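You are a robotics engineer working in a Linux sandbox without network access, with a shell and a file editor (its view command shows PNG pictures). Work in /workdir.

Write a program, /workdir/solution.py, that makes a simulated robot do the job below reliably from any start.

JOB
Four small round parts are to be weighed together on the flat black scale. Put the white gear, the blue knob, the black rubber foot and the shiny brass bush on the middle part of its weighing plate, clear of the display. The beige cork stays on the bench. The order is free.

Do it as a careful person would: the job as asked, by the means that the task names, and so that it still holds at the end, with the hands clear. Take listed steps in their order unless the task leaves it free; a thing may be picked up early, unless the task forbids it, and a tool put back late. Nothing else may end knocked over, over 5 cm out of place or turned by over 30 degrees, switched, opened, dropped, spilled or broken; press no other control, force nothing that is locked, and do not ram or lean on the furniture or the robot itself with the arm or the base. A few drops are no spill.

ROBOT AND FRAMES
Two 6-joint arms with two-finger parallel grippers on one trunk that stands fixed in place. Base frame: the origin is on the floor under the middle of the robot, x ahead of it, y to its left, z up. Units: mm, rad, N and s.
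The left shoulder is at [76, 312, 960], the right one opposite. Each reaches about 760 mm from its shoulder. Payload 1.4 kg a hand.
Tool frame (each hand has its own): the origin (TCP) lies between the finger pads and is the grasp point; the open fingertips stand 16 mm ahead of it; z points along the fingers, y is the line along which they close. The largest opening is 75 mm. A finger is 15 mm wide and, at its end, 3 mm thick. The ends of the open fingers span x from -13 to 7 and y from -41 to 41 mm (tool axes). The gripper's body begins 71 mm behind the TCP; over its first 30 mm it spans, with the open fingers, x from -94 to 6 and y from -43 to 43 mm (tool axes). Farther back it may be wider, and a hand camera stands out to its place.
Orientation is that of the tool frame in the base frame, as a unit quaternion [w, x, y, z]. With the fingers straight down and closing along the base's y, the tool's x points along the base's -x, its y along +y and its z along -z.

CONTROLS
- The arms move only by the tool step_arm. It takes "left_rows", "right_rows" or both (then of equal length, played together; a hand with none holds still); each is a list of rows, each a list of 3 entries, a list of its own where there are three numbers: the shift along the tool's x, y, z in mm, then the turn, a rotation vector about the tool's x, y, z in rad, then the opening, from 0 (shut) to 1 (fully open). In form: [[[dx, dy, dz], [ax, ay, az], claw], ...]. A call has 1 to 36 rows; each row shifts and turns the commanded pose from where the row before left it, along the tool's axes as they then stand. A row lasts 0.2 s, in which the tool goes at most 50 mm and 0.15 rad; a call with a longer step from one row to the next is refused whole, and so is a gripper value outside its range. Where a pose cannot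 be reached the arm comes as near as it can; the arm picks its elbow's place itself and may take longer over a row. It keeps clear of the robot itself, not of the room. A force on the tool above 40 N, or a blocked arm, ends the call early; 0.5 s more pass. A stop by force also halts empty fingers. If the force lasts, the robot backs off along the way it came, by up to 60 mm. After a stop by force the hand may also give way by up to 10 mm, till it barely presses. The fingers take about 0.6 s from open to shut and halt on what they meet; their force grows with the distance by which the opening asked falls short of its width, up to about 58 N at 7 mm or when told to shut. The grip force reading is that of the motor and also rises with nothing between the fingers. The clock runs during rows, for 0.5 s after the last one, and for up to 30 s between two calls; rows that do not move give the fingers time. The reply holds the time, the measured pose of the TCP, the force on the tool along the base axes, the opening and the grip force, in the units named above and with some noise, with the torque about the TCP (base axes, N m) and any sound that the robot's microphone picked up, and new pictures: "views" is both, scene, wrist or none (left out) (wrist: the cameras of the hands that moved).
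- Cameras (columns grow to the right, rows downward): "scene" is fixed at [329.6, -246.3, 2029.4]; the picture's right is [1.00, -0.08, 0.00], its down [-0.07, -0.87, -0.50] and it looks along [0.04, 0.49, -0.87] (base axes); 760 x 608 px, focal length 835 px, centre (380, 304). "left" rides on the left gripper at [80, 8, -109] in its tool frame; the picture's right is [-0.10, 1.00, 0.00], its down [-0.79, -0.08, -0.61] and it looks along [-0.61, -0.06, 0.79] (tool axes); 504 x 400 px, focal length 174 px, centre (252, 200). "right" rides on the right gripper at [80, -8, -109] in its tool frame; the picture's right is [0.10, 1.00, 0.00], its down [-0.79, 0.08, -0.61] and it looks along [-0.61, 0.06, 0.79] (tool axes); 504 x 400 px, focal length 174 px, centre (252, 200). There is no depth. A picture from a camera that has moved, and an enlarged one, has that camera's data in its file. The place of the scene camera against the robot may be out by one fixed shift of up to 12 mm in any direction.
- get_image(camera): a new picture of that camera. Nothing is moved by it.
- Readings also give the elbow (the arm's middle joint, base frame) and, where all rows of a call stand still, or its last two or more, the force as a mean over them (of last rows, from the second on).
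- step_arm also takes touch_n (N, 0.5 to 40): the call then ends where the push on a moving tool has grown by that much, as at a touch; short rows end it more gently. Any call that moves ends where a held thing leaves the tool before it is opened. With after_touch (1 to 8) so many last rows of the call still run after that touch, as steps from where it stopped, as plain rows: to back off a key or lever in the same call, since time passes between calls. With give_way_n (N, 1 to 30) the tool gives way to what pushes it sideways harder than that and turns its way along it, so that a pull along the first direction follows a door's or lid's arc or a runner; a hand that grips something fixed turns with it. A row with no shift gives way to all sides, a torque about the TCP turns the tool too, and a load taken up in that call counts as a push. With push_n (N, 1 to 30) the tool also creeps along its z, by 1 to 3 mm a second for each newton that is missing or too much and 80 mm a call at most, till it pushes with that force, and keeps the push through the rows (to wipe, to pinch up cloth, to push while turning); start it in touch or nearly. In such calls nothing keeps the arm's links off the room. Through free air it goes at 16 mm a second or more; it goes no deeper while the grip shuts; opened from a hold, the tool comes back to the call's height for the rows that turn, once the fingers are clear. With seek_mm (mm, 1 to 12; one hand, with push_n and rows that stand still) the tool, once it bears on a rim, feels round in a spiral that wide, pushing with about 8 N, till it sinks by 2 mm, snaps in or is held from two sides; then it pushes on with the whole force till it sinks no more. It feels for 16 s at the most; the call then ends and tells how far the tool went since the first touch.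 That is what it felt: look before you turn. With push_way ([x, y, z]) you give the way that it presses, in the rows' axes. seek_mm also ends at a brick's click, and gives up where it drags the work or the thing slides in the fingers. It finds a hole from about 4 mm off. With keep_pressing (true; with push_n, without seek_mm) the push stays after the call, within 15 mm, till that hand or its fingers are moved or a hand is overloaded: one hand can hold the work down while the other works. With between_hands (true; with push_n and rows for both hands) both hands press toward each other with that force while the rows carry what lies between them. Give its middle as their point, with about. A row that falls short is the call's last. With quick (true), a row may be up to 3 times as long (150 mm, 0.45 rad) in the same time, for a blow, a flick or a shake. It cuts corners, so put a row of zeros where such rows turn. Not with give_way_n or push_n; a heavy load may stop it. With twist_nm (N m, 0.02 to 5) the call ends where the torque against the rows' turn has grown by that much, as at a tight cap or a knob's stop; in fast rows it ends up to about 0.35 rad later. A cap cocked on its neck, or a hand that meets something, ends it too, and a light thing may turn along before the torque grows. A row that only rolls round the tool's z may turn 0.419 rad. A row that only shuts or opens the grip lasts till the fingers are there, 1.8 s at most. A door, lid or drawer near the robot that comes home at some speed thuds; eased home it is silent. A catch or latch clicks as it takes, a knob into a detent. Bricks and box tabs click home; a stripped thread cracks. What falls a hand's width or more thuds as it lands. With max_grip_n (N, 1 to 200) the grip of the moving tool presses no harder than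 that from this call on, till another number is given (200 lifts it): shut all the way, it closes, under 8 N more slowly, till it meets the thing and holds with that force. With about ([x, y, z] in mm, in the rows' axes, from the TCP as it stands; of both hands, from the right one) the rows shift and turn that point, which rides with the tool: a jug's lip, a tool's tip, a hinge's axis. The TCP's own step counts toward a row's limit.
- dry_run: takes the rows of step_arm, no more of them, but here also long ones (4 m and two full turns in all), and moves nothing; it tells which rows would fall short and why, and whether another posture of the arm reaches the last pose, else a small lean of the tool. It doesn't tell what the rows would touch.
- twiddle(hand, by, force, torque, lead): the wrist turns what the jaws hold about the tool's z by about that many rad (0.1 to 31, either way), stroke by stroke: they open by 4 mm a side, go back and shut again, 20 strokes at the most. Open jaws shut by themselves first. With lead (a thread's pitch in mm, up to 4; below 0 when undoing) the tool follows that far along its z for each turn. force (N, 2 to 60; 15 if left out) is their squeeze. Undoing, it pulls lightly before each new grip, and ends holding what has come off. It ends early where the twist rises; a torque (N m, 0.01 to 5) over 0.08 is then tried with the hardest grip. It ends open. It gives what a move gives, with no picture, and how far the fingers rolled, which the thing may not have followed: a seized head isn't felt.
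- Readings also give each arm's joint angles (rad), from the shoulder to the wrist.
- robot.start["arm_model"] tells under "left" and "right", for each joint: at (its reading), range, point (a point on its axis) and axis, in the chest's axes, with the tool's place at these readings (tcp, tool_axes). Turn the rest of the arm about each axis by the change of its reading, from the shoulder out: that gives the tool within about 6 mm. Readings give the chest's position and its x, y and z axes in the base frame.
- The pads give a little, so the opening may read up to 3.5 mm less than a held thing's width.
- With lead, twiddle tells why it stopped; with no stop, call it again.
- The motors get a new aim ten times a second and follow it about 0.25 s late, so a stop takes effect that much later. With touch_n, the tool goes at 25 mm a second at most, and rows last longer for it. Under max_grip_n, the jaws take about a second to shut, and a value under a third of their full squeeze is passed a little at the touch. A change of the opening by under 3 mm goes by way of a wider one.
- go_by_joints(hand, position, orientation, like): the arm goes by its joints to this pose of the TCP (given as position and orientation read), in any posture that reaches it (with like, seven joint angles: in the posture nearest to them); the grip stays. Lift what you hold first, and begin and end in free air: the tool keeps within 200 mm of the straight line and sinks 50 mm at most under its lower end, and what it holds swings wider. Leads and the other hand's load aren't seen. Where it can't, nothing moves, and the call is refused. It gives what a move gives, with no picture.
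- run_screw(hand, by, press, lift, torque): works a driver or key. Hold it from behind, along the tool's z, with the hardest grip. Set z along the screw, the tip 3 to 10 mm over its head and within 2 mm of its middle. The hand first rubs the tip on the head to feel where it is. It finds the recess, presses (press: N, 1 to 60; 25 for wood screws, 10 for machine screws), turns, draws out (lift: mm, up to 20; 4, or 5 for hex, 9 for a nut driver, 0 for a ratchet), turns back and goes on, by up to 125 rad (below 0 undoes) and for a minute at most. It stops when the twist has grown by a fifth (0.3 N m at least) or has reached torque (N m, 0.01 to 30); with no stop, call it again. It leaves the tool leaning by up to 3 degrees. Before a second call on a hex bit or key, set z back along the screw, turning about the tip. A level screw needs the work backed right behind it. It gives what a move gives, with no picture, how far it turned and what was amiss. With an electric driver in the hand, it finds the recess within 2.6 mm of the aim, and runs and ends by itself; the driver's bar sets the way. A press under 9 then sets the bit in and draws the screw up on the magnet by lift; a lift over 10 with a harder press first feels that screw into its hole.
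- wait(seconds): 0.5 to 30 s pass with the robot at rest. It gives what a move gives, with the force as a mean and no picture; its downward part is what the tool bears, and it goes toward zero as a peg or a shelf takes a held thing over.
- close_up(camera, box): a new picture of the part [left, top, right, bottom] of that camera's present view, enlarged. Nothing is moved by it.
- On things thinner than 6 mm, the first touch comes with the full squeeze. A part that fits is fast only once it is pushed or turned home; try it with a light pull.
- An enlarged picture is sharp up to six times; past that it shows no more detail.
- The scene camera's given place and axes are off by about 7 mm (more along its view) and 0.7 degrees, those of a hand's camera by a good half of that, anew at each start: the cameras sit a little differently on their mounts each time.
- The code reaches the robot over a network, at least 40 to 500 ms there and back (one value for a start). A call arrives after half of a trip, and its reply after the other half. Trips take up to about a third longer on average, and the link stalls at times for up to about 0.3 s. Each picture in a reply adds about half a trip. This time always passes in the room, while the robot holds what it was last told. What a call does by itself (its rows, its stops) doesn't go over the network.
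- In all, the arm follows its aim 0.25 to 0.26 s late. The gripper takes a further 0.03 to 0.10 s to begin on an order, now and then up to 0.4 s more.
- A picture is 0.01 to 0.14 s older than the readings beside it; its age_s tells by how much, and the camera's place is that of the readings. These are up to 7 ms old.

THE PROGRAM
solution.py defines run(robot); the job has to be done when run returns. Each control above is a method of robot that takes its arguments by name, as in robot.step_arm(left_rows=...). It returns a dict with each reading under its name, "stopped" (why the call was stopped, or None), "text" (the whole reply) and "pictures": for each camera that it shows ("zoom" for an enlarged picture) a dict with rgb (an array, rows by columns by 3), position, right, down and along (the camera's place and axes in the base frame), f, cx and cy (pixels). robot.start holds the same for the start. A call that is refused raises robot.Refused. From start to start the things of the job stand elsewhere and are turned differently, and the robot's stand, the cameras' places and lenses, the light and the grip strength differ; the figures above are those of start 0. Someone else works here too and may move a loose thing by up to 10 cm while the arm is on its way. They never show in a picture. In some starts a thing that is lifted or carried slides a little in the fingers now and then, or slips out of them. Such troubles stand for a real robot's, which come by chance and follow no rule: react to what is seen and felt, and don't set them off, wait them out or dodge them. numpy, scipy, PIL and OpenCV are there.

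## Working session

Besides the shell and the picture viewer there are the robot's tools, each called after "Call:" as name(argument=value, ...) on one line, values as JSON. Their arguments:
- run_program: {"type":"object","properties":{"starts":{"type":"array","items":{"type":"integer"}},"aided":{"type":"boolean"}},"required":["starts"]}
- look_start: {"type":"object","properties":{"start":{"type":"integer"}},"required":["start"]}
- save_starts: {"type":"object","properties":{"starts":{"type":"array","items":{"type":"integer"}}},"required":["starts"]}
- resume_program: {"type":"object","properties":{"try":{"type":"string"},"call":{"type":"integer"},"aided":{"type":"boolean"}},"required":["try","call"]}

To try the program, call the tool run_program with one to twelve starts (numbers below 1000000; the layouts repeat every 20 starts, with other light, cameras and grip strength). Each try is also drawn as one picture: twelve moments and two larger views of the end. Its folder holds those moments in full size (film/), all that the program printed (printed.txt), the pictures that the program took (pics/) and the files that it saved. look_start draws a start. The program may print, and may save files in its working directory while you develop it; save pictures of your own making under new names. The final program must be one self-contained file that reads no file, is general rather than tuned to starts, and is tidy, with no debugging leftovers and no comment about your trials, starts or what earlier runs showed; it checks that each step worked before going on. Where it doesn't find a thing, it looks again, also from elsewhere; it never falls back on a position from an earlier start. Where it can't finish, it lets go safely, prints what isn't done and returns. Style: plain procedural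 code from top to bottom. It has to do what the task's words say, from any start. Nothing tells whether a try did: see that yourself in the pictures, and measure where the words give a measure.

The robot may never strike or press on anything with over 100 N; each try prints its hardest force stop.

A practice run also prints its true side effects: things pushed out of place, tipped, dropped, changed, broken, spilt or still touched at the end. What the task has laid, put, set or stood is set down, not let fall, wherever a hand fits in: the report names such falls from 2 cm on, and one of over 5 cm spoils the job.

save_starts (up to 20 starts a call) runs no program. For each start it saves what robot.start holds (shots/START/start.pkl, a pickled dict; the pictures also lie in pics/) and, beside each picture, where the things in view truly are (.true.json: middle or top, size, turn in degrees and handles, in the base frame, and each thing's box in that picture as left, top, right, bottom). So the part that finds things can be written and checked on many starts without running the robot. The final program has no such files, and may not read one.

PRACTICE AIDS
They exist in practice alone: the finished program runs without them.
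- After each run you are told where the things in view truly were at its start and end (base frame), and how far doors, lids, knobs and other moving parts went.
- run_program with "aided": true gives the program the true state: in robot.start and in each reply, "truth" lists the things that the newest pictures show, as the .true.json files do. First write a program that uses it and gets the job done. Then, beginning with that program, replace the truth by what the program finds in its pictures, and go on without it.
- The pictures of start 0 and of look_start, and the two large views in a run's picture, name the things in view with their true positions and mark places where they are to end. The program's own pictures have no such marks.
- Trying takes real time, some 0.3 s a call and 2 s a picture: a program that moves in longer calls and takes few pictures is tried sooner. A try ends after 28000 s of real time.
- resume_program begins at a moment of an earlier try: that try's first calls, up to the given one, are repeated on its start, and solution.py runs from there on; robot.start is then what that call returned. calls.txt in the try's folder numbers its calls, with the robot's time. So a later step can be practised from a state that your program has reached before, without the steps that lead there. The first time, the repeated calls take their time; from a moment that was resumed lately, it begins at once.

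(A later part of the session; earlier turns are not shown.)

Call:
run_program(starts=[130,131,132,133,134,135,136,137,138,139])

```text
start 130: the program ran to its end; ended at 281 s after 153 calls; force stops 0; side effects: none; picture: runs/030_start130/film.png
truly, at the start (base frame, mm): nylon gear middle [382.0, 384.0, 926.0], turned -129.0 degrees; bench scale pan top [578.0, 209.0, 938.0], turned -90.0 degrees; brass bush middle [379.0, 136.0, 929.0], turned -111.0 degrees; control knob middle [624.0, 362.0, 929.0], turned -40.0 degrees; rubber foot middle [348.0, 300.0, 927.0], turned 15.0 degrees; bench scale tare button middle [474.0, 154.0, 939.0], slid to -0.0 (shut 0.0, open 2.0); bench scale middle [560.0, 209.0, 929.0], turned -90.0 degrees; printer start button middle [310.0, 646.0, 967.0], slid to -0.0 (shut 0.0, open 3.0); printer door middle [186.0, 643.0, 1170.0], turned to 0.0 degrees (shut 0.0, open 115.0); cork stopper middle [600.0, 29.0, 931.0], turned -90.0 degrees; printer heater dial middle [50.0, 641.0, 956.0], turned to 0.0 degrees (shut 0.0, open 90.0)
truly, at the end (base frame, mm): nylon gear middle [557.0, 236.0, 944.0], turned -161.0 degrees; bench scale pan top [578.0, 209.0, 938.0], turned -90.0 degrees; brass bush middle [615.0, 242.0, 947.0], turned -97.0 degrees; control knob middle [609.0, 186.0, 947.0], turned -57.0 degrees; rubber foot middle [550.0, 177.0, 945.0], turned 4.0 degrees; bench scale tare button middle [474.0, 154.0, 939.0], slid to -0.0 (shut 0.0, open 2.0); bench scale middle [560.0, 209.0, 929.0], turned -90.0 degrees; printer start button middle [310.0, 646.0, 967.0], slid to -0.0 (shut 0.0, open 3.0); printer door middle [186.0, 643.0, 1170.0], turned to 0.0 degrees (shut 0.0, open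 115.0); printer heater dial middle [50.0, 641.0, 956.0], turned to 0.0 degrees (shut 0.0, open 90.0)
truly, parts that move: bench scale tare button slides from 0 (shut) to 2 (open) mm: -0 at the start, -0 to -0 on the way, -0 at the end; printer start button slides from 0 (shut) to 3 (open) mm: -0 at the start, -0 to -0 on the way, -0 at the end; printer door turns from 0 (shut) to 115 (open) degrees: 0 at the start, 0 to 0 on the way, 0 at the end; printer heater dial turns from 0 (shut) to 90 (open) degrees: 0 at the start, 0 to 0 on the way, 0 at the end
The gear is 25 mm within the middle of the plate.
The knob is 25 mm within the middle of the plate.
The foot is 21 mm within the middle of the plate.
The bush is 24 mm within the middle of the plate.

start 131: the program ran to its end; ended at 396 s after 185 calls; force stops 0; side effects: none; picture: runs/030_start131/film.png
truly, at the start (base frame, mm): nylon gear middle [424.0, 186.0, 926.0], turned -132.0 degrees; bench scale pan top [578.0, -23.0, 938.0], turned -90.0 degrees; brass bush middle [449.0, -165.0, 929.0], turned 73.0 degrees; control knob middle [677.0, 144.0, 929.0], turned -12.0 degrees; rubber foot middle [369.0, 106.0, 927.0], turned -132.0 degrees; printer start button middle [310.0, 646.0, 967.0], slid to -0.0 (shut 0.0, open 3.0); printer door middle [186.0, 643.0, 1170.0], turned to 0.0 degrees (shut 0.0, open 115.0); bench scale middle [560.0, -23.0, 929.0], turned -90.0 degrees; bench scale tare button middle [474.0, -78.0, 939.0], slid to -0.0 (shut 0.0, open 2.0); printer heater dial middle [50.0, 641.0, 956.0], turned to 0.0 degrees (shut 0.0, open 90.0)
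truly, at the end (base frame, mm): nylon gear middle [606.0, 6.0, 944.0], turned -159.0 degrees; bench scale pan top [578.0, -23.0, 938.0], turned -90.0 degrees; brass bush middle [613.0, -54.0, 947.0], turned 76.0 degrees; control knob middle [552.0, 9.0, 947.0], turned -30.0 degrees; rubber foot middle [553.0, -51.0, 945.0], turned -158.0 degrees; bench scale tare button middle [474.0, -78.0, 939.0], slid to -0.0 (shut 0.0, open 2.0); printer start button middle [310.0, 646.0, 967.0], slid to -0.0 (shut 0.0, open 3.0); printer door middle [186.0, 643.0, 1170.0], turned to 0.0 degrees (shut 0.0, open 115.0); cork stopper middle [600.0, -203.0, 931.0], turned -90.0 degrees; printer heater dial middle [50.0, 641.0, 956.0], turned to 0.0 degrees (shut 0.0, open 90.0); bench scale middle [560.0, -23.0, 929.0], turned -90.0 degrees
truly, parts that move: printer start button slides from 0 (shut) to 3 (open) mm: -0 at the start, -0 to -0 on the way, -0 at the end; printer door turns from 0 (shut) to 115 (open) degrees: 0 at the start, 0 to 0 on the way, 0 at the end; bench scale tare button slides from 0 (shut) to 2 (open) mm: -0 at the start, -0 to -0 on the way, -0 at the end; printer heater dial turns from 0 (shut) to 90 (open) degrees: 0 at the start, 0 to 0 on the way, 0 at the end
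The gear is 22 mm within the middle of the plate.
The knob is 23 mm within the middle of the plate.
The foot is 27 mm within the middle of the plate.
The bush is 28 mm within the middle of the plate.

start 132: the program ran to its end; ended at 323 s after 178 calls; force stops 0; side effects: none; picture: runs/030_start132/film.png
truly, at the start (base frame, mm): nylon gear middle [409.0, 452.0, 926.0], turned 33.0 degrees; bench scale pan top [578.0, 190.0, 938.0], turned -90.0 degrees; brass bush middle [340.0, 129.0, 929.0], turned 125.0 degrees; control knob middle [689.0, 494.0, 929.0], turned 17.0 degrees; rubber foot middle [519.0, 331.0, 927.0], turned 49.0 degrees; printer door middle [186.0, 843.0, 1170.0], turned to 0.0 degrees (shut 0.0, open 115.0); printer start button middle [310.0, 846.0, 967.0], slid to -0.0 (shut 0.0, open 3.0)
truly, at the end (base frame, mm): nylon gear middle [555.0, 221.0, 944.0], turned -16.0 degrees; bench scale pan top [578.0, 190.0, 938.0], turned -90.0 degrees; brass bush middle [551.0, 154.0, 947.0], turned 129.0 degrees; control knob middle [610.0, 161.0, 947.0], turned -1.0 degrees; rubber foot middle [614.0, 222.0, 945.0], turned 52.0 degrees; bench scale tare button middle [474.0, 135.0, 939.0], slid to -0.0 (shut 0.0, open 2.0); bench scale middle [560.0, 190.0, 929.0], turned -90.0 degrees
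truly, parts that move: printer door turns from 0 (shut) to 115 (open) degrees: 0 at the start, 0 to 0 on the way, 0 at the end; printer start button slides from 0 (shut) to 3 (open) mm: -0 at the start, -0 to -0 on the way, -0 at the end; bench scale tare button slides from 0 (shut) to 2 (open) mm: -0 at the start, -0 to -0 on the way, -0 at the end
The gear is 21 mm within the middle of the plate.
The knob is 23 mm within the middle of the plate.
The foot is 20 mm within the middle of the plate.
The bush is 25 mm within the middle of the plate.

start 133: the program ran to its end; ended at 352 s after 191 calls; force stops 0; side effects: none; picture: runs/030_start133/film.png
truly, at the start (base frame, mm): nylon gear middle [292.0, 643.0, 926.0], turned -37.0 degrees; bench scale pan top [511.0, 589.0, 938.0], turned -45.0 degrees; brass bush middle [432.0, 339.0, 929.0], turned -53.0 degrees; control knob middle [426.0, 881.0, 929.0], turned 91.0 degrees; rubber foot middle [296.0, 535.0, 927.0], turned -149.0 degrees; bench scale tare button middle [477.0, 477.0, 939.0], slid to -0.0 (shut 0.0, open 2.0); bench scale middle [499.0, 576.0, 929.0], turned -45.0 degrees
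truly, at the end (base frame, mm): nylon gear middle [476.0, 591.0, 944.0], turned -58.0 degrees; bench scale pan top [511.0, 589.0, 938.0], turned -45.0 degrees; brass bush middle [510.0, 544.0, 947.0], turned -30.0 degrees; control knob middle [554.0, 594.0, 947.0], turned 63.0 degrees; rubber foot middle [515.0, 638.0, 945.0], turned -159.0 degrees; bench scale tare button middle [477.0, 477.0, 939.0], slid to -0.0 (shut 0.0, open 2.0); bench scale middle [499.0, 576.0, 929.0], turned -45.0 degrees
truly, parts that move: bench scale tare button slides from 0 (shut) to 2 (open) mm: -0 at the start, -0 to -0 on the way, -0 at the end
The gear is 26 mm within the middle of the plate.
The knob is 21 mm within the middle of the plate.
The foot is 16 mm within the middle of the plate.
The bush is 28 mm within the middle of the plate.

start 134: the program ran to its end; ended at 506 s after 232 calls; force stops 0; side effects: none; picture: runs/030_start134/film.png
truly, at the start (base frame, mm): nylon gear middle [558.0, 303.0, 926.0], turned 36.0 degrees; bench scale pan top [678.0, -10.0, 938.0], turned -90.0 degrees; brass bush middle [518.0, -100.0, 929.0], turned 148.0 degrees; control knob middle [820.0, 299.0, 929.0], turned 3.0 degrees; rubber foot middle [446.0, -19.0, 927.0], turned 123.0 degrees; bench scale tare button middle [574.0, -65.0, 939.0], slid to -0.0 (shut 0.0, open 2.0); cork stopper middle [700.0, -190.0, 931.0], turned -90.0 degrees
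truly, at the end (base frame, mm): nylon gear middle [647.0, 21.0, 944.0], turned 12.0 degrees; bench scale pan top [678.0, -10.0, 938.0], turned -90.0 degrees; brass bush middle [635.0, -57.0, 947.0], turned 152.0 degrees; control knob middle [641.0, -25.0, 947.0], turned -38.0 degrees; rubber foot middle [672.0, -46.0, 945.0], turned 124.0 degrees; bench scale tare button middle [574.0, -65.0, 939.0], slid to -0.0 (shut 0.0, open 2.0)
truly, parts that move: bench scale tare button slides from 0 (shut) to 2 (open) mm: -0 at the start, -0 to -0 on the way, -0 at the end
The gear is 17 mm within the middle of the plate.
The knob is 15 mm within the middle of the plate.
The foot is 18 mm within the middle of the plate.
The bush is 14 mm within the middle of the plate.

start 135: the program ran to its end; ended at 331 s after 157 calls; force stops 0; side effects: none; picture: runs/030_start135/film.png
truly, at the start (base frame, mm): nylon gear middle [446.0, 337.0, 926.0], turned -120.0 degrees; bench scale pan top [578.0, -19.0, 938.0], turned -90.0 degrees; brass bush middle [341.0, -153.0, 929.0], turned -6.0 degrees; control knob middle [684.0, 288.0, 929.0], turned -43.0 degrees; rubber foot middle [540.0, 140.0, 927.0], turned 165.0 degrees; printer start button middle [310.0, 646.0, 967.0], slid to -0.0 (shut 0.0, open 3.0); printer door middle [186.0, 643.0, 1170.0], turned to 0.0 degrees (shut 0.0, open 115.0); filament printer middle [219.0, 840.0, 1171.0], turned 0.0 degrees; build plate middle [180.0, 851.0, 1018.0], slid to -0.0 (shut 0.0, open 200.0)
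truly, at the end (base frame, mm): nylon gear middle [613.0, 11.0, 944.0], turned -173.0 degrees; bench scale pan top [578.0, -19.0, 938.0], turned -90.0 degrees; brass bush middle [612.0, -51.0, 947.0], turned -14.0 degrees; control knob middle [551.0, -50.0, 947.0], turned -79.0 degrees; rubber foot middle [541.0, 9.0, 945.0], turned 154.0 degrees; bench scale tare button middle [474.0, -74.0, 939.0], slid to -0.0 (shut 0.0, open 2.0); printer start button middle [310.0, 646.0, 967.0], slid to -0.0 (shut 0.0, open 3.0); printer door middle [186.0, 643.0, 1170.0], turned to 0.0 degrees (shut 0.0, open 115.0); cork stopper middle [600.0, -199.0, 931.0], turned -90.0 degrees; printer heater dial middle [50.0, 641.0, 956.0], turned to 0.0 degrees (shut 0.0, open 90.0); bench scale middle [560.0, -19.0, 929.0], turned -90.0 degrees
truly, parts that move: printer start button slides from 0 (shut) to 3 (open) mm: -0 at the start, -0 to -0 on the way, -0 at the end; printer door turns from 0 (shut) to 115 (open) degrees: 0 at the start, 0 to 0 on the way, 0 at the end; build plate slides from 0 (shut) to 200 (open) mm: -0 at the start, -0 to -0 on the way, -0 at the end; bench scale tare button slides from 0 (shut) to 2 (open) mm: -0 at the start, -0 to -0 on the way, -0 at the end; printer heater dial turns from 0 (shut) to 90 (open) degrees: 0 at the start, 0 to 0 on the way, 0 at the end
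The gear is 18 mm within the middle of the plate.
The knob is 27 mm within the middle of the plate.
The foot is 17 mm within the middle of the plate.
The bush is 29 mm within the middle of the plate.

start 136: the program ran to its end; ended at 393 s after 178 calls; force stops 0; side effects: none; picture: runs/030_start136/film.png
truly, at the start (base frame, mm): nylon gear middle [620.0, 431.0, 926.0], turned -3.0 degrees; bench scale pan top [613.0, 130.0, 938.0], turned -90.0 degrees; brass bush middle [440.0, 39.0, 929.0], turned 69.0 degrees; control knob middle [782.0, 322.0, 929.0], turned 96.0 degrees; rubber foot middle [366.0, 338.0, 927.0], turned -57.0 degrees; bench scale tare button middle [509.0, 75.0, 939.0], slid to -0.0 (shut 0.0, open 2.0); bench scale middle [595.0, 130.0, 929.0], turned -90.0 degrees; printer start button middle [310.0, 646.0, 967.0], slid to -0.0 (shut 0.0, open 3.0); printer door middle [186.0, 643.0, 1170.0], turned to 0.0 degrees (shut 0.0, open 115.0); printer heater dial middle [50.0, 641.0, 956.0], turned to 0.0 degrees (shut 0.0, open 90.0)
truly, at the end (base frame, mm): nylon gear middle [638.0, 108.0, 944.0], turned -34.0 degrees; bench scale pan top [613.0, 130.0, 938.0], turned -90.0 degrees; brass bush middle [589.0, 97.0, 947.0], turned 81.0 degrees; control knob middle [588.0, 159.0, 947.0], turned 79.0 degrees; rubber foot middle [644.0, 170.0, 945.0], turned -77.0 degrees; printer start button middle [310.0, 646.0, 967.0], slid to -0.0 (shut 0.0, open 3.0); bench scale tare button middle [509.0, 75.0, 939.0], slid to -0.0 (shut 0.0, open 2.0); printer door middle [186.0, 643.0, 1170.0], turned to 0.0 degrees (shut 0.0, open 115.0); printer heater dial middle [50.0, 641.0, 956.0], turned to 0.0 degrees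 (shut 0.0, open 90.0); bench scale middle [595.0, 130.0, 929.0], turned -90.0 degrees
truly, parts that move: bench scale tare button slides from 0 (shut) to 2 (open) mm: -0 at the start, -0 to -0 on the way, -0 at the end; printer start button slides from 0 (shut) to 3 (open) mm: -0 at the start, -0 to -0 on the way, -0 at the end; printer door turns from 0 (shut) to 115 (open) degrees: 0 at the start, 0 to 0 on the way, 0 at the end; printer heater dial turns from 0 (shut) to 90 (open) degrees: 0 at the start, 0 to 0 on the way, 0 at the end; dial turns from 0 (shut) to 355 (open) degrees: 0 at the start, 0 to 0 on the way, 0 at the end
The gear is 26 mm within the middle of the plate.
The knob is 26 mm within the middle of the plate.
The foot is 16 mm within the middle of the plate.
The bush is 27 mm within the middle of the plate.

start 137: the program ran to its end; ended at 377 s after 192 calls; force stops 0; side effects: none; picture: runs/030_start137/film.png
truly, at the start (base frame, mm): nylon gear middle [494.0, 390.0, 926.0], turned -77.0 degrees; bench scale pan top [678.0, 163.0, 938.0], turned -90.0 degrees; brass bush middle [467.0, 21.0, 929.0], turned -126.0 degrees; control knob middle [706.0, 318.0, 929.0], turned 130.0 degrees; rubber foot middle [604.0, 312.0, 927.0], turned 28.0 degrees; printer door middle [286.0, 743.0, 1170.0], turned to 0.0 degrees (shut 0.0, open 115.0); printer start button middle [410.0, 746.0, 967.0], slid to -0.0 (shut 0.0, open 3.0); build plate middle [280.0, 951.0, 1018.0], slid to -0.0 (shut 0.0, open 200.0); filament printer middle [319.0, 940.0, 1171.0], turned 0.0 degrees
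truly, at the end (base frame, mm): nylon gear middle [701.0, 192.0, 944.0], turned -100.0 degrees; bench scale pan top [678.0, 163.0, 938.0], turned -90.0 degrees; brass bush middle [642.0, 119.0, 947.0], turned -108.0 degrees; control knob middle [642.0, 199.0, 947.0], turned 118.0 degrees; rubber foot middle [681.0, 148.0, 945.0], turned 12.0 degrees; bench scale tare button middle [574.0, 108.0, 939.0], slid to -0.0 (shut 0.0, open 2.0); bench scale middle [660.0, 163.0, 929.0], turned -90.0 degrees
truly, parts that move: printer door turns from 0 (shut) to 115 (open) degrees: 0 at the start, 0 to 0 on the way, 0 at the end; printer start button slides from 0 (shut) to 3 (open) mm: -0 at the start, -0 to -0 on the way, -0 at the end; build plate slides from 0 (shut) to 200 (open) mm: -0 at the start, -0 to -0 on the way, -0 at the end; bench scale tare button slides from 0 (shut) to 2 (open) mm: -0 at the start, -0 to -0 on the way, -0 at the end
The gear is 22 mm within the middle of the plate.
The knob is 16 mm within the middle of the plate.
The foot is 38 mm within the middle of the plate.
The bush is 16 mm within the middle of the plate.

start 138: the program ran to its end; ended at 320 s after 152 calls; force stops 0; side effects: none; picture: runs/030_start138/film.png
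truly, at the start (base frame, mm): nylon gear middle [385.0, 274.0, 926.0], turned 159.0 degrees; bench scale pan top [578.0, 153.0, 938.0], turned -90.0 degrees; brass bush middle [396.0, 155.0, 929.0], turned 147.0 degrees; control knob middle [629.0, 468.0, 929.0], turned -1.0 degrees; rubber foot middle [394.0, 329.0, 927.0], turned 35.0 degrees; bench scale tare button middle [474.0, 98.0, 939.0], slid to -0.0 (shut 0.0, open 2.0); bench scale middle [560.0, 153.0, 929.0], turned -90.0 degrees; cork stopper middle [600.0, -27.0, 931.0], turned -90.0 degrees
truly, at the end (base frame, mm): nylon gear middle [556.0, 179.0, 944.0], turned 137.0 degrees; bench scale pan top [578.0, 153.0, 938.0], turned -90.0 degrees; brass bush middle [618.0, 186.0, 947.0], turned 145.0 degrees; control knob middle [610.0, 137.0, 947.0], turned -35.0 degrees; rubber foot middle [546.0, 125.0, 945.0], turned -35.0 degrees; bench scale tare button middle [474.0, 98.0, 939.0], slid to -0.0 (shut 0.0, open 2.0); bench scale middle [560.0, 153.0, 929.0], turned -90.0 degrees
truly, parts that move: bench scale tare button slides from 0 (shut) to 2 (open) mm: -0 at the start, -0 to -0 on the way, -0 at the end
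The gear is 27 mm within the middle of the plate.
The knob is 22 mm within the middle of the plate.
The foot is 23 mm within the middle of the plate.
The bush is 22 mm within the middle of the plate.

start 139: the program ran to its end; ended at 392 s after 182 calls; force stops 0; side effects: none; picture: runs/030_start139/film.png
truly, at the start (base frame, mm): nylon gear middle [528.0, 281.0, 926.0], turned 104.0 degrees; bench scale pan top [578.0, -53.0, 938.0], turned -90.0 degrees; brass bush middle [369.0, -94.0, 929.0], turned -27.0 degrees; control knob middle [742.0, 234.0, 929.0], turned -37.0 degrees; rubber foot middle [394.0, 181.0, 927.0], turned 66.0 degrees; printer start button middle [310.0, 646.0, 967.0], slid to -0.0 (shut 0.0, open 3.0); printer door middle [186.0, 643.0, 1170.0], turned to 0.0 degrees (shut 0.0, open 115.0); bench scale tare button middle [474.0, -108.0, 939.0], slid to -0.0 (shut 0.0, open 2.0); bench scale middle [560.0, -53.0, 929.0], turned -90.0 degrees; cork stopper middle [600.0, -233.0, 931.0], turned -90.0 degrees
truly, at the end (base frame, mm): nylon gear middle [556.0, -70.0, 944.0], turned 84.0 degrees; bench scale pan top [578.0, -53.0, 938.0], turned -90.0 degrees; brass bush middle [620.0, -85.0, 947.0], turned -31.0 degrees; control knob middle [545.0, -19.0, 947.0], turned -78.0 degrees; rubber foot middle [607.0, -25.0, 945.0], turned 37.0 degrees; bench scale tare button middle [474.0, -108.0, 939.0], slid to -0.0 (shut 0.0, open 2.0); printer start button middle [310.0, 646.0, 967.0], slid to -0.0 (shut 0.0, open 3.0); cork stopper middle [600.0, -233.0, 931.0], turned -90.0 degrees; printer door middle [186.0, 643.0, 1170.0], turned to 0.0 degrees (shut 0.0, open 115.0); bench scale middle [560.0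, -53.0, 929.0], turned -90.0 degrees
truly, parts that move: printer start button slides from 0 (shut) to 3 (open) mm: -0 at the start, -0 to -0 on the way, -0 at the end; printer door turns from 0 (shut) to 115 (open) degrees: 0 at the start, 0 to 0 on the way, 0 at the end; bench scale tare button slides from 0 (shut) to 2 (open) mm: -0 at the start, -0 to -0 on the way, -0 at the end
The gear is 29 mm within the middle of the plate.
The knob is 19 mm within the middle of the plate.
The foot is 26 mm within the middle of the plate.
The bush is 20 mm within the middle of the plate.
```

```bash
cd /workdir && wc -l solution.py && python -m py_compile solution.py && ls runs | tail -12 && grep -n "^# " solution.py | head -50 && ls runs/030_start134
```

```text
1135 solution.py
029_start128
029_start129
030_start130
030_start131
030_start132
030_start133
030_start134
030_start135
030_start136
030_start137
030_start138
030_start139
18:# solids: the thing as stacked cones of (radius, height) rings.
19:# rim: radii just within and just beyond its edge, and that edge's height; faint: its least contrast.
20:# on_wood, on_black: mixes of red, green and blue in which it stands out from the bench or the plate.
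21:# grip, opening: the fingers' gap on it and on the way to it; tips: their height over its underside.
40:# The scale's own x runs from its display end to its far end.
65:# ---------------------------------------------------------------- moving an arm
261:# ---------------------------------------------------------------- fitting outlines in a picture
403:# ---------------------------------------------------------------- finding things from afar
641:# ---------------------------------------------------------------- looking with a hand's camera
712:# ---------------------------------------------------------------- surveying the bench
748:# ---------------------------------------------------------------- choosing grips and spots
879:# ---------------------------------------------------------------- handling a part
1076:# ---------------------------------------------------------------- the job
calls.txt
film
film.png
pics
printed.txt
solution.py
```

```bash
cd /workdir && sed -n 1,420p solution.py
```

```text
"""Put the gear, the knob, the rubber foot and the brass bush on the middle of the scale.

The scene camera finds the things, a hand camera aims each grip, and touch ends each
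setting down. A pose is [x, y, z, heading, lean, roll]: the fingers lean from straight
down toward the heading, and with no roll they close level. Units are mm and rad.
"""
import itertools

import cv2
import numpy as np
from scipy import ndimage, optimize
from scipy.spatial.transform import Rotation

BENCH = 920.0
UP = np.array([0.0, 0.0, 1.0])
DARK = [(-1.5, 0, 0), (0, -1.5, 0)]

# solids: the thing as stacked cones of (radius, height) rings.
# rim: radii just within and just beyond its edge, and that edge's height; faint: its least contrast.
# on_wood, on_black: mixes of red, green and blue in which it stands out from the bench or the plate.
# grip, opening: the fingers' gap on it and on the way to it; tips: their height over its underside.
THINGS = {
    "gear": dict(radius=19, height=12, solids=[[(19, 0.3), (19, 11.4)]],
                 rim=(13.5, 21, 11), faint=40, grip=32, opening=54, tips=2.0,
                 on_wood=[(-3, 0, 3), (0, 0, 1)], on_black=[(0, 1.5, 0), (-1, 0, 1)]),
    "knob": dict(radius=16, height=18,
                 solids=[[(15.6, 0), (15.6, 3), (14.1, 4.1)], [(10.4, 4), (9.8, 16.6), (8.8, 17.6)]],
                 rim=(14.5, 18, 3), faint=20, grip=20, opening=48, tips=8.0,
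                 on_wood=[(-1.5, 0, 1.5), (0, -3, 3)], on_black=[(-1.5, 0, 1.5), (0, 0, 1)]),
    "foot": dict(radius=15.5, height=14, solids=[[(15.2, 0), (15.2, 1), (11.8, 13.5)]],
                 rim=(10.6, 13.4, 13.5), faint=8, grip=29, opening=48, tips=2.0,
                 on_wood=DARK, on_black=[(0.8, 0.8, 0.8), (-0.8, -0.8, -0.8)]),
    "bush": dict(radius=9, height=18, solids=[[(8.3, 0), (9.2, 1), (9.2, 17.2), (8.3, 18.2)]],
                 rim=(4, 7.2, 17.5), faint=40, grip=17, opening=40, tips=4.0,
                 on_wood=[(0, 0, -3.5), (1.5, 0, -3)], on_black=[(0, 1.5, -1.5), (1, 0, 0)]),
    "cork": dict(radius=14, height=22, solids=[[(14, 0), (12, 22)]]),
}
PARTS = ("gear", "knob", "foot", "bush")

# The scale's own x runs from its display end to its far end.
SCALE_HALF = np.array([110.0, 85.0])
SCALE_CORNER = 20.0
SCALE_HEIGHT = 18.0
DISPLAY_X = -86.0
BUTTON = np.array([-86.0, -55.0, 0.0])
MIDDLE_X = 18.0
MIDDLE_HALF = 70.0

FULL_OPENING = 75.0
GRIP_N = 28.0
LEAVING_SPARE = 15.0
FINGERTIPS = np.array([3.0, 0.0, 16.0])
TRAVEL_Z = BENCH + 95.0
UPPER_ARM, FOREARM, WRIST_LINK, HAND_LENGTH, HAND_OFFSET = 264.0, 252.2, 74.0, 166.3, 44.0
SHOULDER_OFFSET = 20.0
USUAL_OFFSET = 10 * UP
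LEAST_SLACK = 3.0
LEANS = np.radians(np.arange(15.0, 56.0, 2.5))
PRESS = 13.0
CARRY_GAP = 23.0
EASY_REACH = 590.0
MOST_TRIES = 10


# ---------------------------------------------------------------- moving an arm

def tool_axes(poses):
    """The tool's axes, as columns, at one pose or many."""
    angles = poses[..., 3:] * [1, -1, 1] + [0, np.pi, 0]
    return Rotation.from_euler("ZYZ", angles.reshape(-1, 3)).as_matrix().reshape(*angles.shape, 3)


def shifted(poses, shift):
    moved = np.array(poses, float)
    moved[..., :3] += shift
    return moved


def take_readings(arm, reply):
    w, x, y, z = reply[arm["name"] + "_orientation"]
    arm["position"] = np.array(reply[arm["name"] + "_position"], float)
    arm["axes"] = Rotation.from_quat([x, y, z, w]).as_matrix()
    arm["width"] = reply[arm["name"] + "_width"]


def lean_toward(arm, heading):
    return np.arctan2(arm["axes"][:, 2] @ level(heading), -arm["axes"][2, 2])


def start_from_readings(arm):
    """Take the measured pose as the commanded one, as at the start and after a stop."""
    x, y, z = arm["axes"].T
    if z[2] < -0.94:
        heading, roll = np.arctan2(-y[0], y[1]), 0.0
    else:
        heading, roll = np.arctan2(z[1], z[0]), np.arctan2(y[2], -x[2])
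    arm["pose"] = np.array([*arm["position"], heading, lean_toward(arm, heading), roll])
    arm["command"] = (arm["position"], arm["axes"])


def new_arm(robot, name):
    first_joint = robot.start["arm_model"][name]["point"][0]
    base = np.array(robot.start["chest position"]) + [first_joint[0], first_joint[1], 0]
    arm = dict(name=name, base=base, opening=FULL_OPENING, mount=None, offset=USUAL_OFFSET, plate_offset=None)
    take_readings(arm, robot.start)
    start_from_readings(arm)
    return arm


def polar(arm, points):
    """Distance and bearing of points from the arm's upright axis."""
    x, y = points[..., 0] - arm["base"][0], points[..., 1] - arm["base"][1]
    return np.hypot(x, y), np.arctan2(y, x)


def level(bearing):
    return np.stack([np.cos(bearing), np.sin(bearing), np.zeros_like(bearing)], -1)


def pose_at(arm, distance, bearing, z, lean):
    x, y, _ = arm["base"] + distance * level(bearing)
    return np.array([x, y, z, bearing, lean, 0.0])


def reach_left(arm, poses):
    """How much farther the arm could stretch at each pose, and if its wrist is within range."""
    x, y, z = np.moveaxis(tool_axes(poses), -1, 0)
    wrist = poses[..., :3] - HAND_OFFSET * x - HAND_LENGTH * z
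    distance, bearing = polar(arm, wrist)
    pitch = np.arctan2((z * level(bearing)).sum(-1), -z[..., 2])
    out = distance - SHOULDER_OFFSET - WRIST_LINK * np.sin(pitch)
    up = wrist[..., 2] - arm["base"][2] + WRIST_LINK * np.cos(pitch)
    span = np.hypot(out, up)
    cosine = (span ** 2 + FOREARM ** 2 - UPPER_ARM ** 2) / (2 * span * FOREARM)
    forearm_pitch = np.arctan2(out, -up) - np.arccos(np.clip(cosine, -1, 1))
    front = np.cos(pitch)[..., None] * level(bearing) + np.sin(pitch)[..., None] * UP
    roll = np.arctan2((y * front).sum(-1), -(x * front).sum(-1))
    in_range = (forearm_pitch - pitch < 1.72) & (np.abs(roll) < 1.95) & (out > 90)
    return UPPER_ARM + FOREARM - span, in_range


def drawn_in(arm, poses, slack):
    """The poses, brought toward the arm's base where they leave it less than this slack."""
    outward = level(polar(arm, poses)[1])
    for _ in range(3):
        poses = shifted(poses, np.minimum(reach_left(arm, poses)[0] - slack, 0)[..., None] * outward)
    return poses


def above(arm, pose, height):
    """A pose so far over this one, in which an outstretched arm is stretched no farther."""
    return drawn_in(arm, shifted(pose, height * UP), np.clip(reach_left(arm, pose)[0], LEAST_SLACK + 1, 40))


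def path_to(arm, goal):
    """Closely spaced poses that swing round the arm's base to the goal."""
    start = arm["pose"]
    (r0, b0), (r1, b1) = polar(arm, start), polar(arm, goal)
    share = np.linspace(0, 1, 300)
    poses = start + share[:, None] * (goal - start)
    poses[:, :2] = (arm["base"] + (r0 + share * (r1 - r0))[:, None] * level(b0 + share * (b1 - b0)))[:, :2]
    return poses


def paced(arm, path, step):
    """One pose of the path for each row, setting off and stopping gently so that nothing sways."""
    path = drawn_in(arm, path, LEAST_SLACK)
    elbow = 2 * np.arccos(np.clip(1 - reach_left(arm, path)[0] / (UPPER_ARM + FOREARM), 0, 1))
    paces = np.column_stack([path[:, :3] / step, path[:, 3:] / 0.08, elbow / 0.08])
    rows = np.cumsum(np.linalg.norm(np.diff(paces, axis=0), axis=1) + 1e-9)
    count = int(rows[-1]) + 4
    eased = rows[-1] * (1 - np.cos(np.pi * np.arange(1, count + 1) / count)) / 2
    return path[1:][np.minimum(np.searchsorted(rows, eased), len(rows) - 1)]


def follow(robot, arm, poses):
    """Play the poses as rows and rest a moment. False if the robot ended the move early."""
    position, axes = arm["command"]
    claw = float(np.clip(arm["opening"] / FULL_OPENING, 0, 1))
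    rows = []
    for pose in [*poses, poses[-1]]:
        shift = pose[:3] - position
        turn = Rotation.from_matrix(axes.T @ tool_axes(pose)).as_rotvec()
        count = int(max(np.linalg.norm(shift) / 48, np.linalg.norm(turn) / 0.14)) + 1
        for _ in range(count):
            rows.append([(axes.T @ shift / count).tolist(), (turn / count).tolist(), claw])
            axes = axes @ Rotation.from_rotvec(turn / count).as_matrix()
        position = pose[:3]
    arm["pose"], arm["command"] = np.array(poses[-1]), (position, axes)
    for first in range(0, len(rows), 36):
        try:
            reply = robot.step_arm(**{arm["name"] + "_rows": rows[first:first + 36]}, max_grip_n=GRIP_N)
            take_readings(arm, reply)
            trouble = reply["stopped"] or ("out of reach" in reply["text"] and "out of reach")
        except robot.Refused as refusal:
            trouble = f"refused ({refusal})"
        if trouble:
            print(f"The {arm['name']} arm stopped early: {trouble}")
            start_from_readings(arm)
            return False
    return True


def move(robot, arm, goal, step=30.0):
    return follow(robot, arm, paced(arm, path_to(arm, goal), step))


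def settle(robot, arm, goal, within):
    """Nudge the command till the soft joints have truly brought the tool to the goal."""
    for _ in range(14):
        miss = goal - [*arm["position"], goal[3], lean_toward(arm, goal[3]), goal[5]]
        if np.all(np.abs(miss[:3]) < within):
            return True
        lead = (arm["pose"] + 0.7 * miss - goal) * [1, 1, 1, 0, 1, 0]
        lead = np.clip(lead, [-50, -50, -PRESS - 3, 0, -0.1, 0], [50, 50, 90, 0, 0.1, 0])
        if not move(robot, arm, goal + lead, 8.0):
            return False
    return np.all(np.abs(goal[:3] - arm["position"]) < 2.5 * np.asarray(within))


def touch_down(robot, arm, goal):
    """Sink over the goal in small steps till the tool no longer follows its command."""
    heights = [arm["position"][2]]
    while heights[-1] > goal[2] - 30:
        miss = np.clip(goal[:2] - arm["position"][:2], -2, 2)
        if not move(robot, arm, shifted(arm["pose"], [*(0.5 * miss), -3.5])):
            return False
        heights.append(arm["position"][2])
        if len(heights) > 2 and heights[-3] - heights[-1] < 2 and heights[-1] - arm["pose"][2] > PRESS:
            return True
    return False


def set_opening(robot, arm, opening):
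    arm["opening"] = opening
    return follow(robot, arm, [arm["pose"]] * 2)


def rise(robot, arm):
    """Go up to the height at which the hand clears everything on the bench."""
    missing = TRAVEL_Z - arm["pose"][2]
    goal = shifted(arm["pose"], missing * UP)
    goal[4] = max(goal[4], LEANS[0])
    return missing < 5 or move(robot, arm, goal, 14.0)


def travel(robot, arm, goal):
    """Bring the empty hand over the goal, at a safe height."""
    return rise(robot, arm) and move(robot, arm, above(arm, goal, max(TRAVEL_Z - goal[2], 0)))


def park(robot, arm, bearing=0.0):
    """Fold the arm back, out of the scene camera's view of the bench."""
    goal = pose_at(arm, 185.0, bearing, TRAVEL_Z + 15, LEANS[0])
    for _ in range(3):
        if not np.allclose(goal, arm["pose"]) and rise(robot, arm):
            arm["opening"] = FULL_OPENING
            move(robot, arm, goal)


# ---------------------------------------------------------------- fitting outlines in a picture

def camera_axes(picture):
    return np.array([picture["right"], picture["down"], picture["along"]], float)


def project(picture, points):
    """Pixel coordinates of points in the base frame."""
    seen = (points - np.asarray(picture["position"])) @ camera_axes(picture).T
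    middle = np.array([picture["cx"], picture["cy"]]) - 0.5
    return middle + picture["f"] * seen[..., :2] / np.maximum(seen[..., 2:], 1.0)


def sight_line(picture, pixel):
    """The direction in which a pixel looks, scaled to a depth of one."""
    middle = np.array([picture["cx"], picture["cy"]]) - 0.5
    return np.append((pixel - middle) / picture["f"], 1.0) @ camera_axes(picture)


def sample(image, pixels):
    """Interpolated values of a grey or colour image at [column, row] places."""
    rows = np.clip(pixels, -1, 4000).astype(np.float32).reshape(-1, *pixels.shape[-2:])
    values = cv2.remap(np.ascontiguousarray(image), rows, None, cv2.INTER_LINEAR,
                       borderMode=cv2.BORDER_REPLICATE)
    return values.reshape(pixels.shape[:-1] + image.shape[2:]).astype(np.float32)


def ramp(values, low, high):
    return np.clip((values - low) / (high - low), 0, 1)


def colour_match(name, colours):
    """How well (0 to 1) each colour fits the named part."""
    red, green, blue = np.moveaxis(colours.astype(np.float32), -1, 0)
    warmth = (red - blue) / (red + blue + 20)
    if name == "bush":
        return ramp((green - blue) / (green + blue + 20), 0.2, 0.3)
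    if name == "knob":
        return ramp(warmth, -0.08, -0.14)
    return ramp(np.abs(warmth), 0.2, 0.13) * (ramp(green, 45, 80) if name == "gear" else ramp(green, 110, 80))


def ring(radius, height=0.0, count=32):
    return radius * level(np.arange(count) * 2 * np.pi / count) + height * UP


def solids_of(name):
    return [np.vstack([ring(*circle) for circle in solid]) for solid in THINGS[name]["solids"]]


def tipped_solids(name):
    """The part's solids upside down, and on its side in eight directions."""
    rings, height = THINGS[name]["solids"], THINGS[name]["height"]
    on_side = np.pi / 2 + np.arctan((rings[0][0][0] - rings[-1][-1][0]) / height)
    rests = []
    for angles in [(np.pi, 0), *((on_side, k * np.pi / 4) for k in range(8))]:
        solids = [Rotation.from_euler("yz", angles).apply(solid - height / 2 * UP) for solid in solids_of(name)]
        rests.append([solid - np.vstack(solids)[:, 2].min() * UP for solid in solids])
    return rests


def silhouette(picture, solids, place, count=48):
    """Points and outward normals along the outline of convex solids that stand at a place."""
    hulls = [cv2.convexHull(project(picture, solid + place).astype(np.float32))[:, 0] for solid in solids]
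    points, normals = [], []
    for hull in hulls:
        sides = np.roll(hull, -1, 0) - hull
        lengths = np.linalg.norm(sides, axis=1) + 1e-6
        ends = np.cumsum(lengths)
        along = (np.arange(count) + 0.5) / count * ends[-1]
        k = np.searchsorted(ends, along)
        ways = sides[k] / lengths[k, None]
        for point, way in zip(hull[k] + ways * (along - ends[k] + lengths[k])[:, None], ways):
            if all(cv2.pointPolygonTest(other, tuple(map(float, point)), True) < -1
                   for other in hulls if other is not hull):
                points.append(point)
                normals.append([way[1], -way[0]])
    return np.array(points), np.array(normals)


def contrast_image(picture, name, on_black):
    """Channels in one of which a part, or the fingers, is brighter than the wood or the black plate."""
    rgb = picture["rgb"].astype(np.float32)
    if on_black:
        return np.log(rgb + 8) @ np.float32(THINGS[name]["on_black"]).T
    tints = THINGS[name]["on_wood"] if name in PARTS else DARK
    return rgb @ np.float32(tints).T / np.float32(max(np.percentile(rgb[..., 0], 80), 60))


def fit_outline(picture, name, outline, guess, across, along, on_black=False):
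    """Where the outline of a part, or of the fingers, best follows the edges in the picture.

    outline(place) gives points and normals. The search goes so far across and along the line
    of sight from the guess. Gives the place and the share of the outline that is borne out.
    """
    image = contrast_image(picture, name, on_black)
    if name in PARTS:
        # A tilted camera makes a part look taller or flatter, so its range comes from its width.
        match, stretch = colour_match(name, picture["rgb"]), 0.1
    else:
        match, stretch = np.ones_like(image[..., 0]), 0.0
    camera = np.asarray(picture["position"])
    depth = (guess - camera) @ picture["along"]
    pixel = project(picture, guess)
    per_mm = picture["f"] / depth
    upward = project(picture, guess + UP) - pixel
    upward /= np.linalg.norm(upward)

    def place_of(at):
        return camera + (depth + at[2]) * sight_line(picture, pixel + per_mm * np.asarray(at[:2]))

    def outline_of(at):
        points, normals = outline(place_of(at))
        return points + stretch * at[3] * np.outer((points - points.mean(0)) @ upward, upward), normals

    def support(smooth, points, normals, gap, full):
        step = sample(smooth, points - gap * normals) - sample(smooth, points + gap * normals)
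        within = sample(match, 0.6 * points + 0.4 * points.mean(-2, keepdims=True))
        return np.tanh(step.max(-1) / full).mean(-1) * ramp(within.mean(-1), 0.2, 0.55)

    def doubt(at):
        return 0.05 * ((np.hypot(at[0], at[1]) / across) ** 4 + (at[2] / along) ** 4) + 0.01 * at[3] ** 2

    blurred = cv2.GaussianBlur(image, (0, 0), 0.7 * per_mm)
    steps = np.arange(-across, across + 0.1, 1.5)
    shifts = np.stack(np.meshgrid(steps, steps), -1).reshape(-1, 2)
    found = []
    for farther in np.linspace(-along, along, 2 * int(along / 12) + 3):
        points, normals = outline_of([0, 0, farther, 0])
        scores = support(blurred, points + per_mm * shifts[:, None], normals, 1.2 * per_mm, 0.5)
        scores -= doubt([*shifts.T, farther, 0])
        found.append((scores.max(), *shifts[scores.argmax()], farther, 0))
    at = np.array(max(found)[1:])
    sharp = cv2.GaussianBlur(image, (0, 0), 0.8)
    for smooth, gap in ((blurred, per_mm), (sharp, 1.5)):
        simplex = at + np.vstack([np.zeros(4), np.diag([0.6, 0.6, 4.0, 0.5])])
        at = optimize.minimize(lambda x: doubt(x) - support(smooth, *outline_of(x), gap, 1.0), at,
                               method="Nelder-Mead",
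                               options=dict(initial_simplex=simplex, xatol=0.05, fatol=1e-3, maxfev=200)).x
    return place_of(at), support(sharp, *outline_of(at), max(per_mm, 2.5), 0.35)


# ---------------------------------------------------------------- finding things from afar

def grid(half, step):
    """Level offsets that cover a square."""
    steps = np.arange(-half, half + step / 2, step)
    x, y = np.meshgrid(steps, steps, indexing="ij")
    return np.stack([x, y, np.zeros_like(x)], -1)


def view_from_above(picture, places):
    """The picture's colours at a grid of places, and which of these it shows."""
    pixels = project(picture, places)
    shown = np.all((pixels > 0) & (pixels < np.array(picture["rgb"].shape[1::-1]) - 1), -1)
    return sample(picture["rgb"], pixels).astype(np.uint8), shown


def woodness(colours):
    """One for the warm colour of the bench, a half for white glare, else zero."""
```

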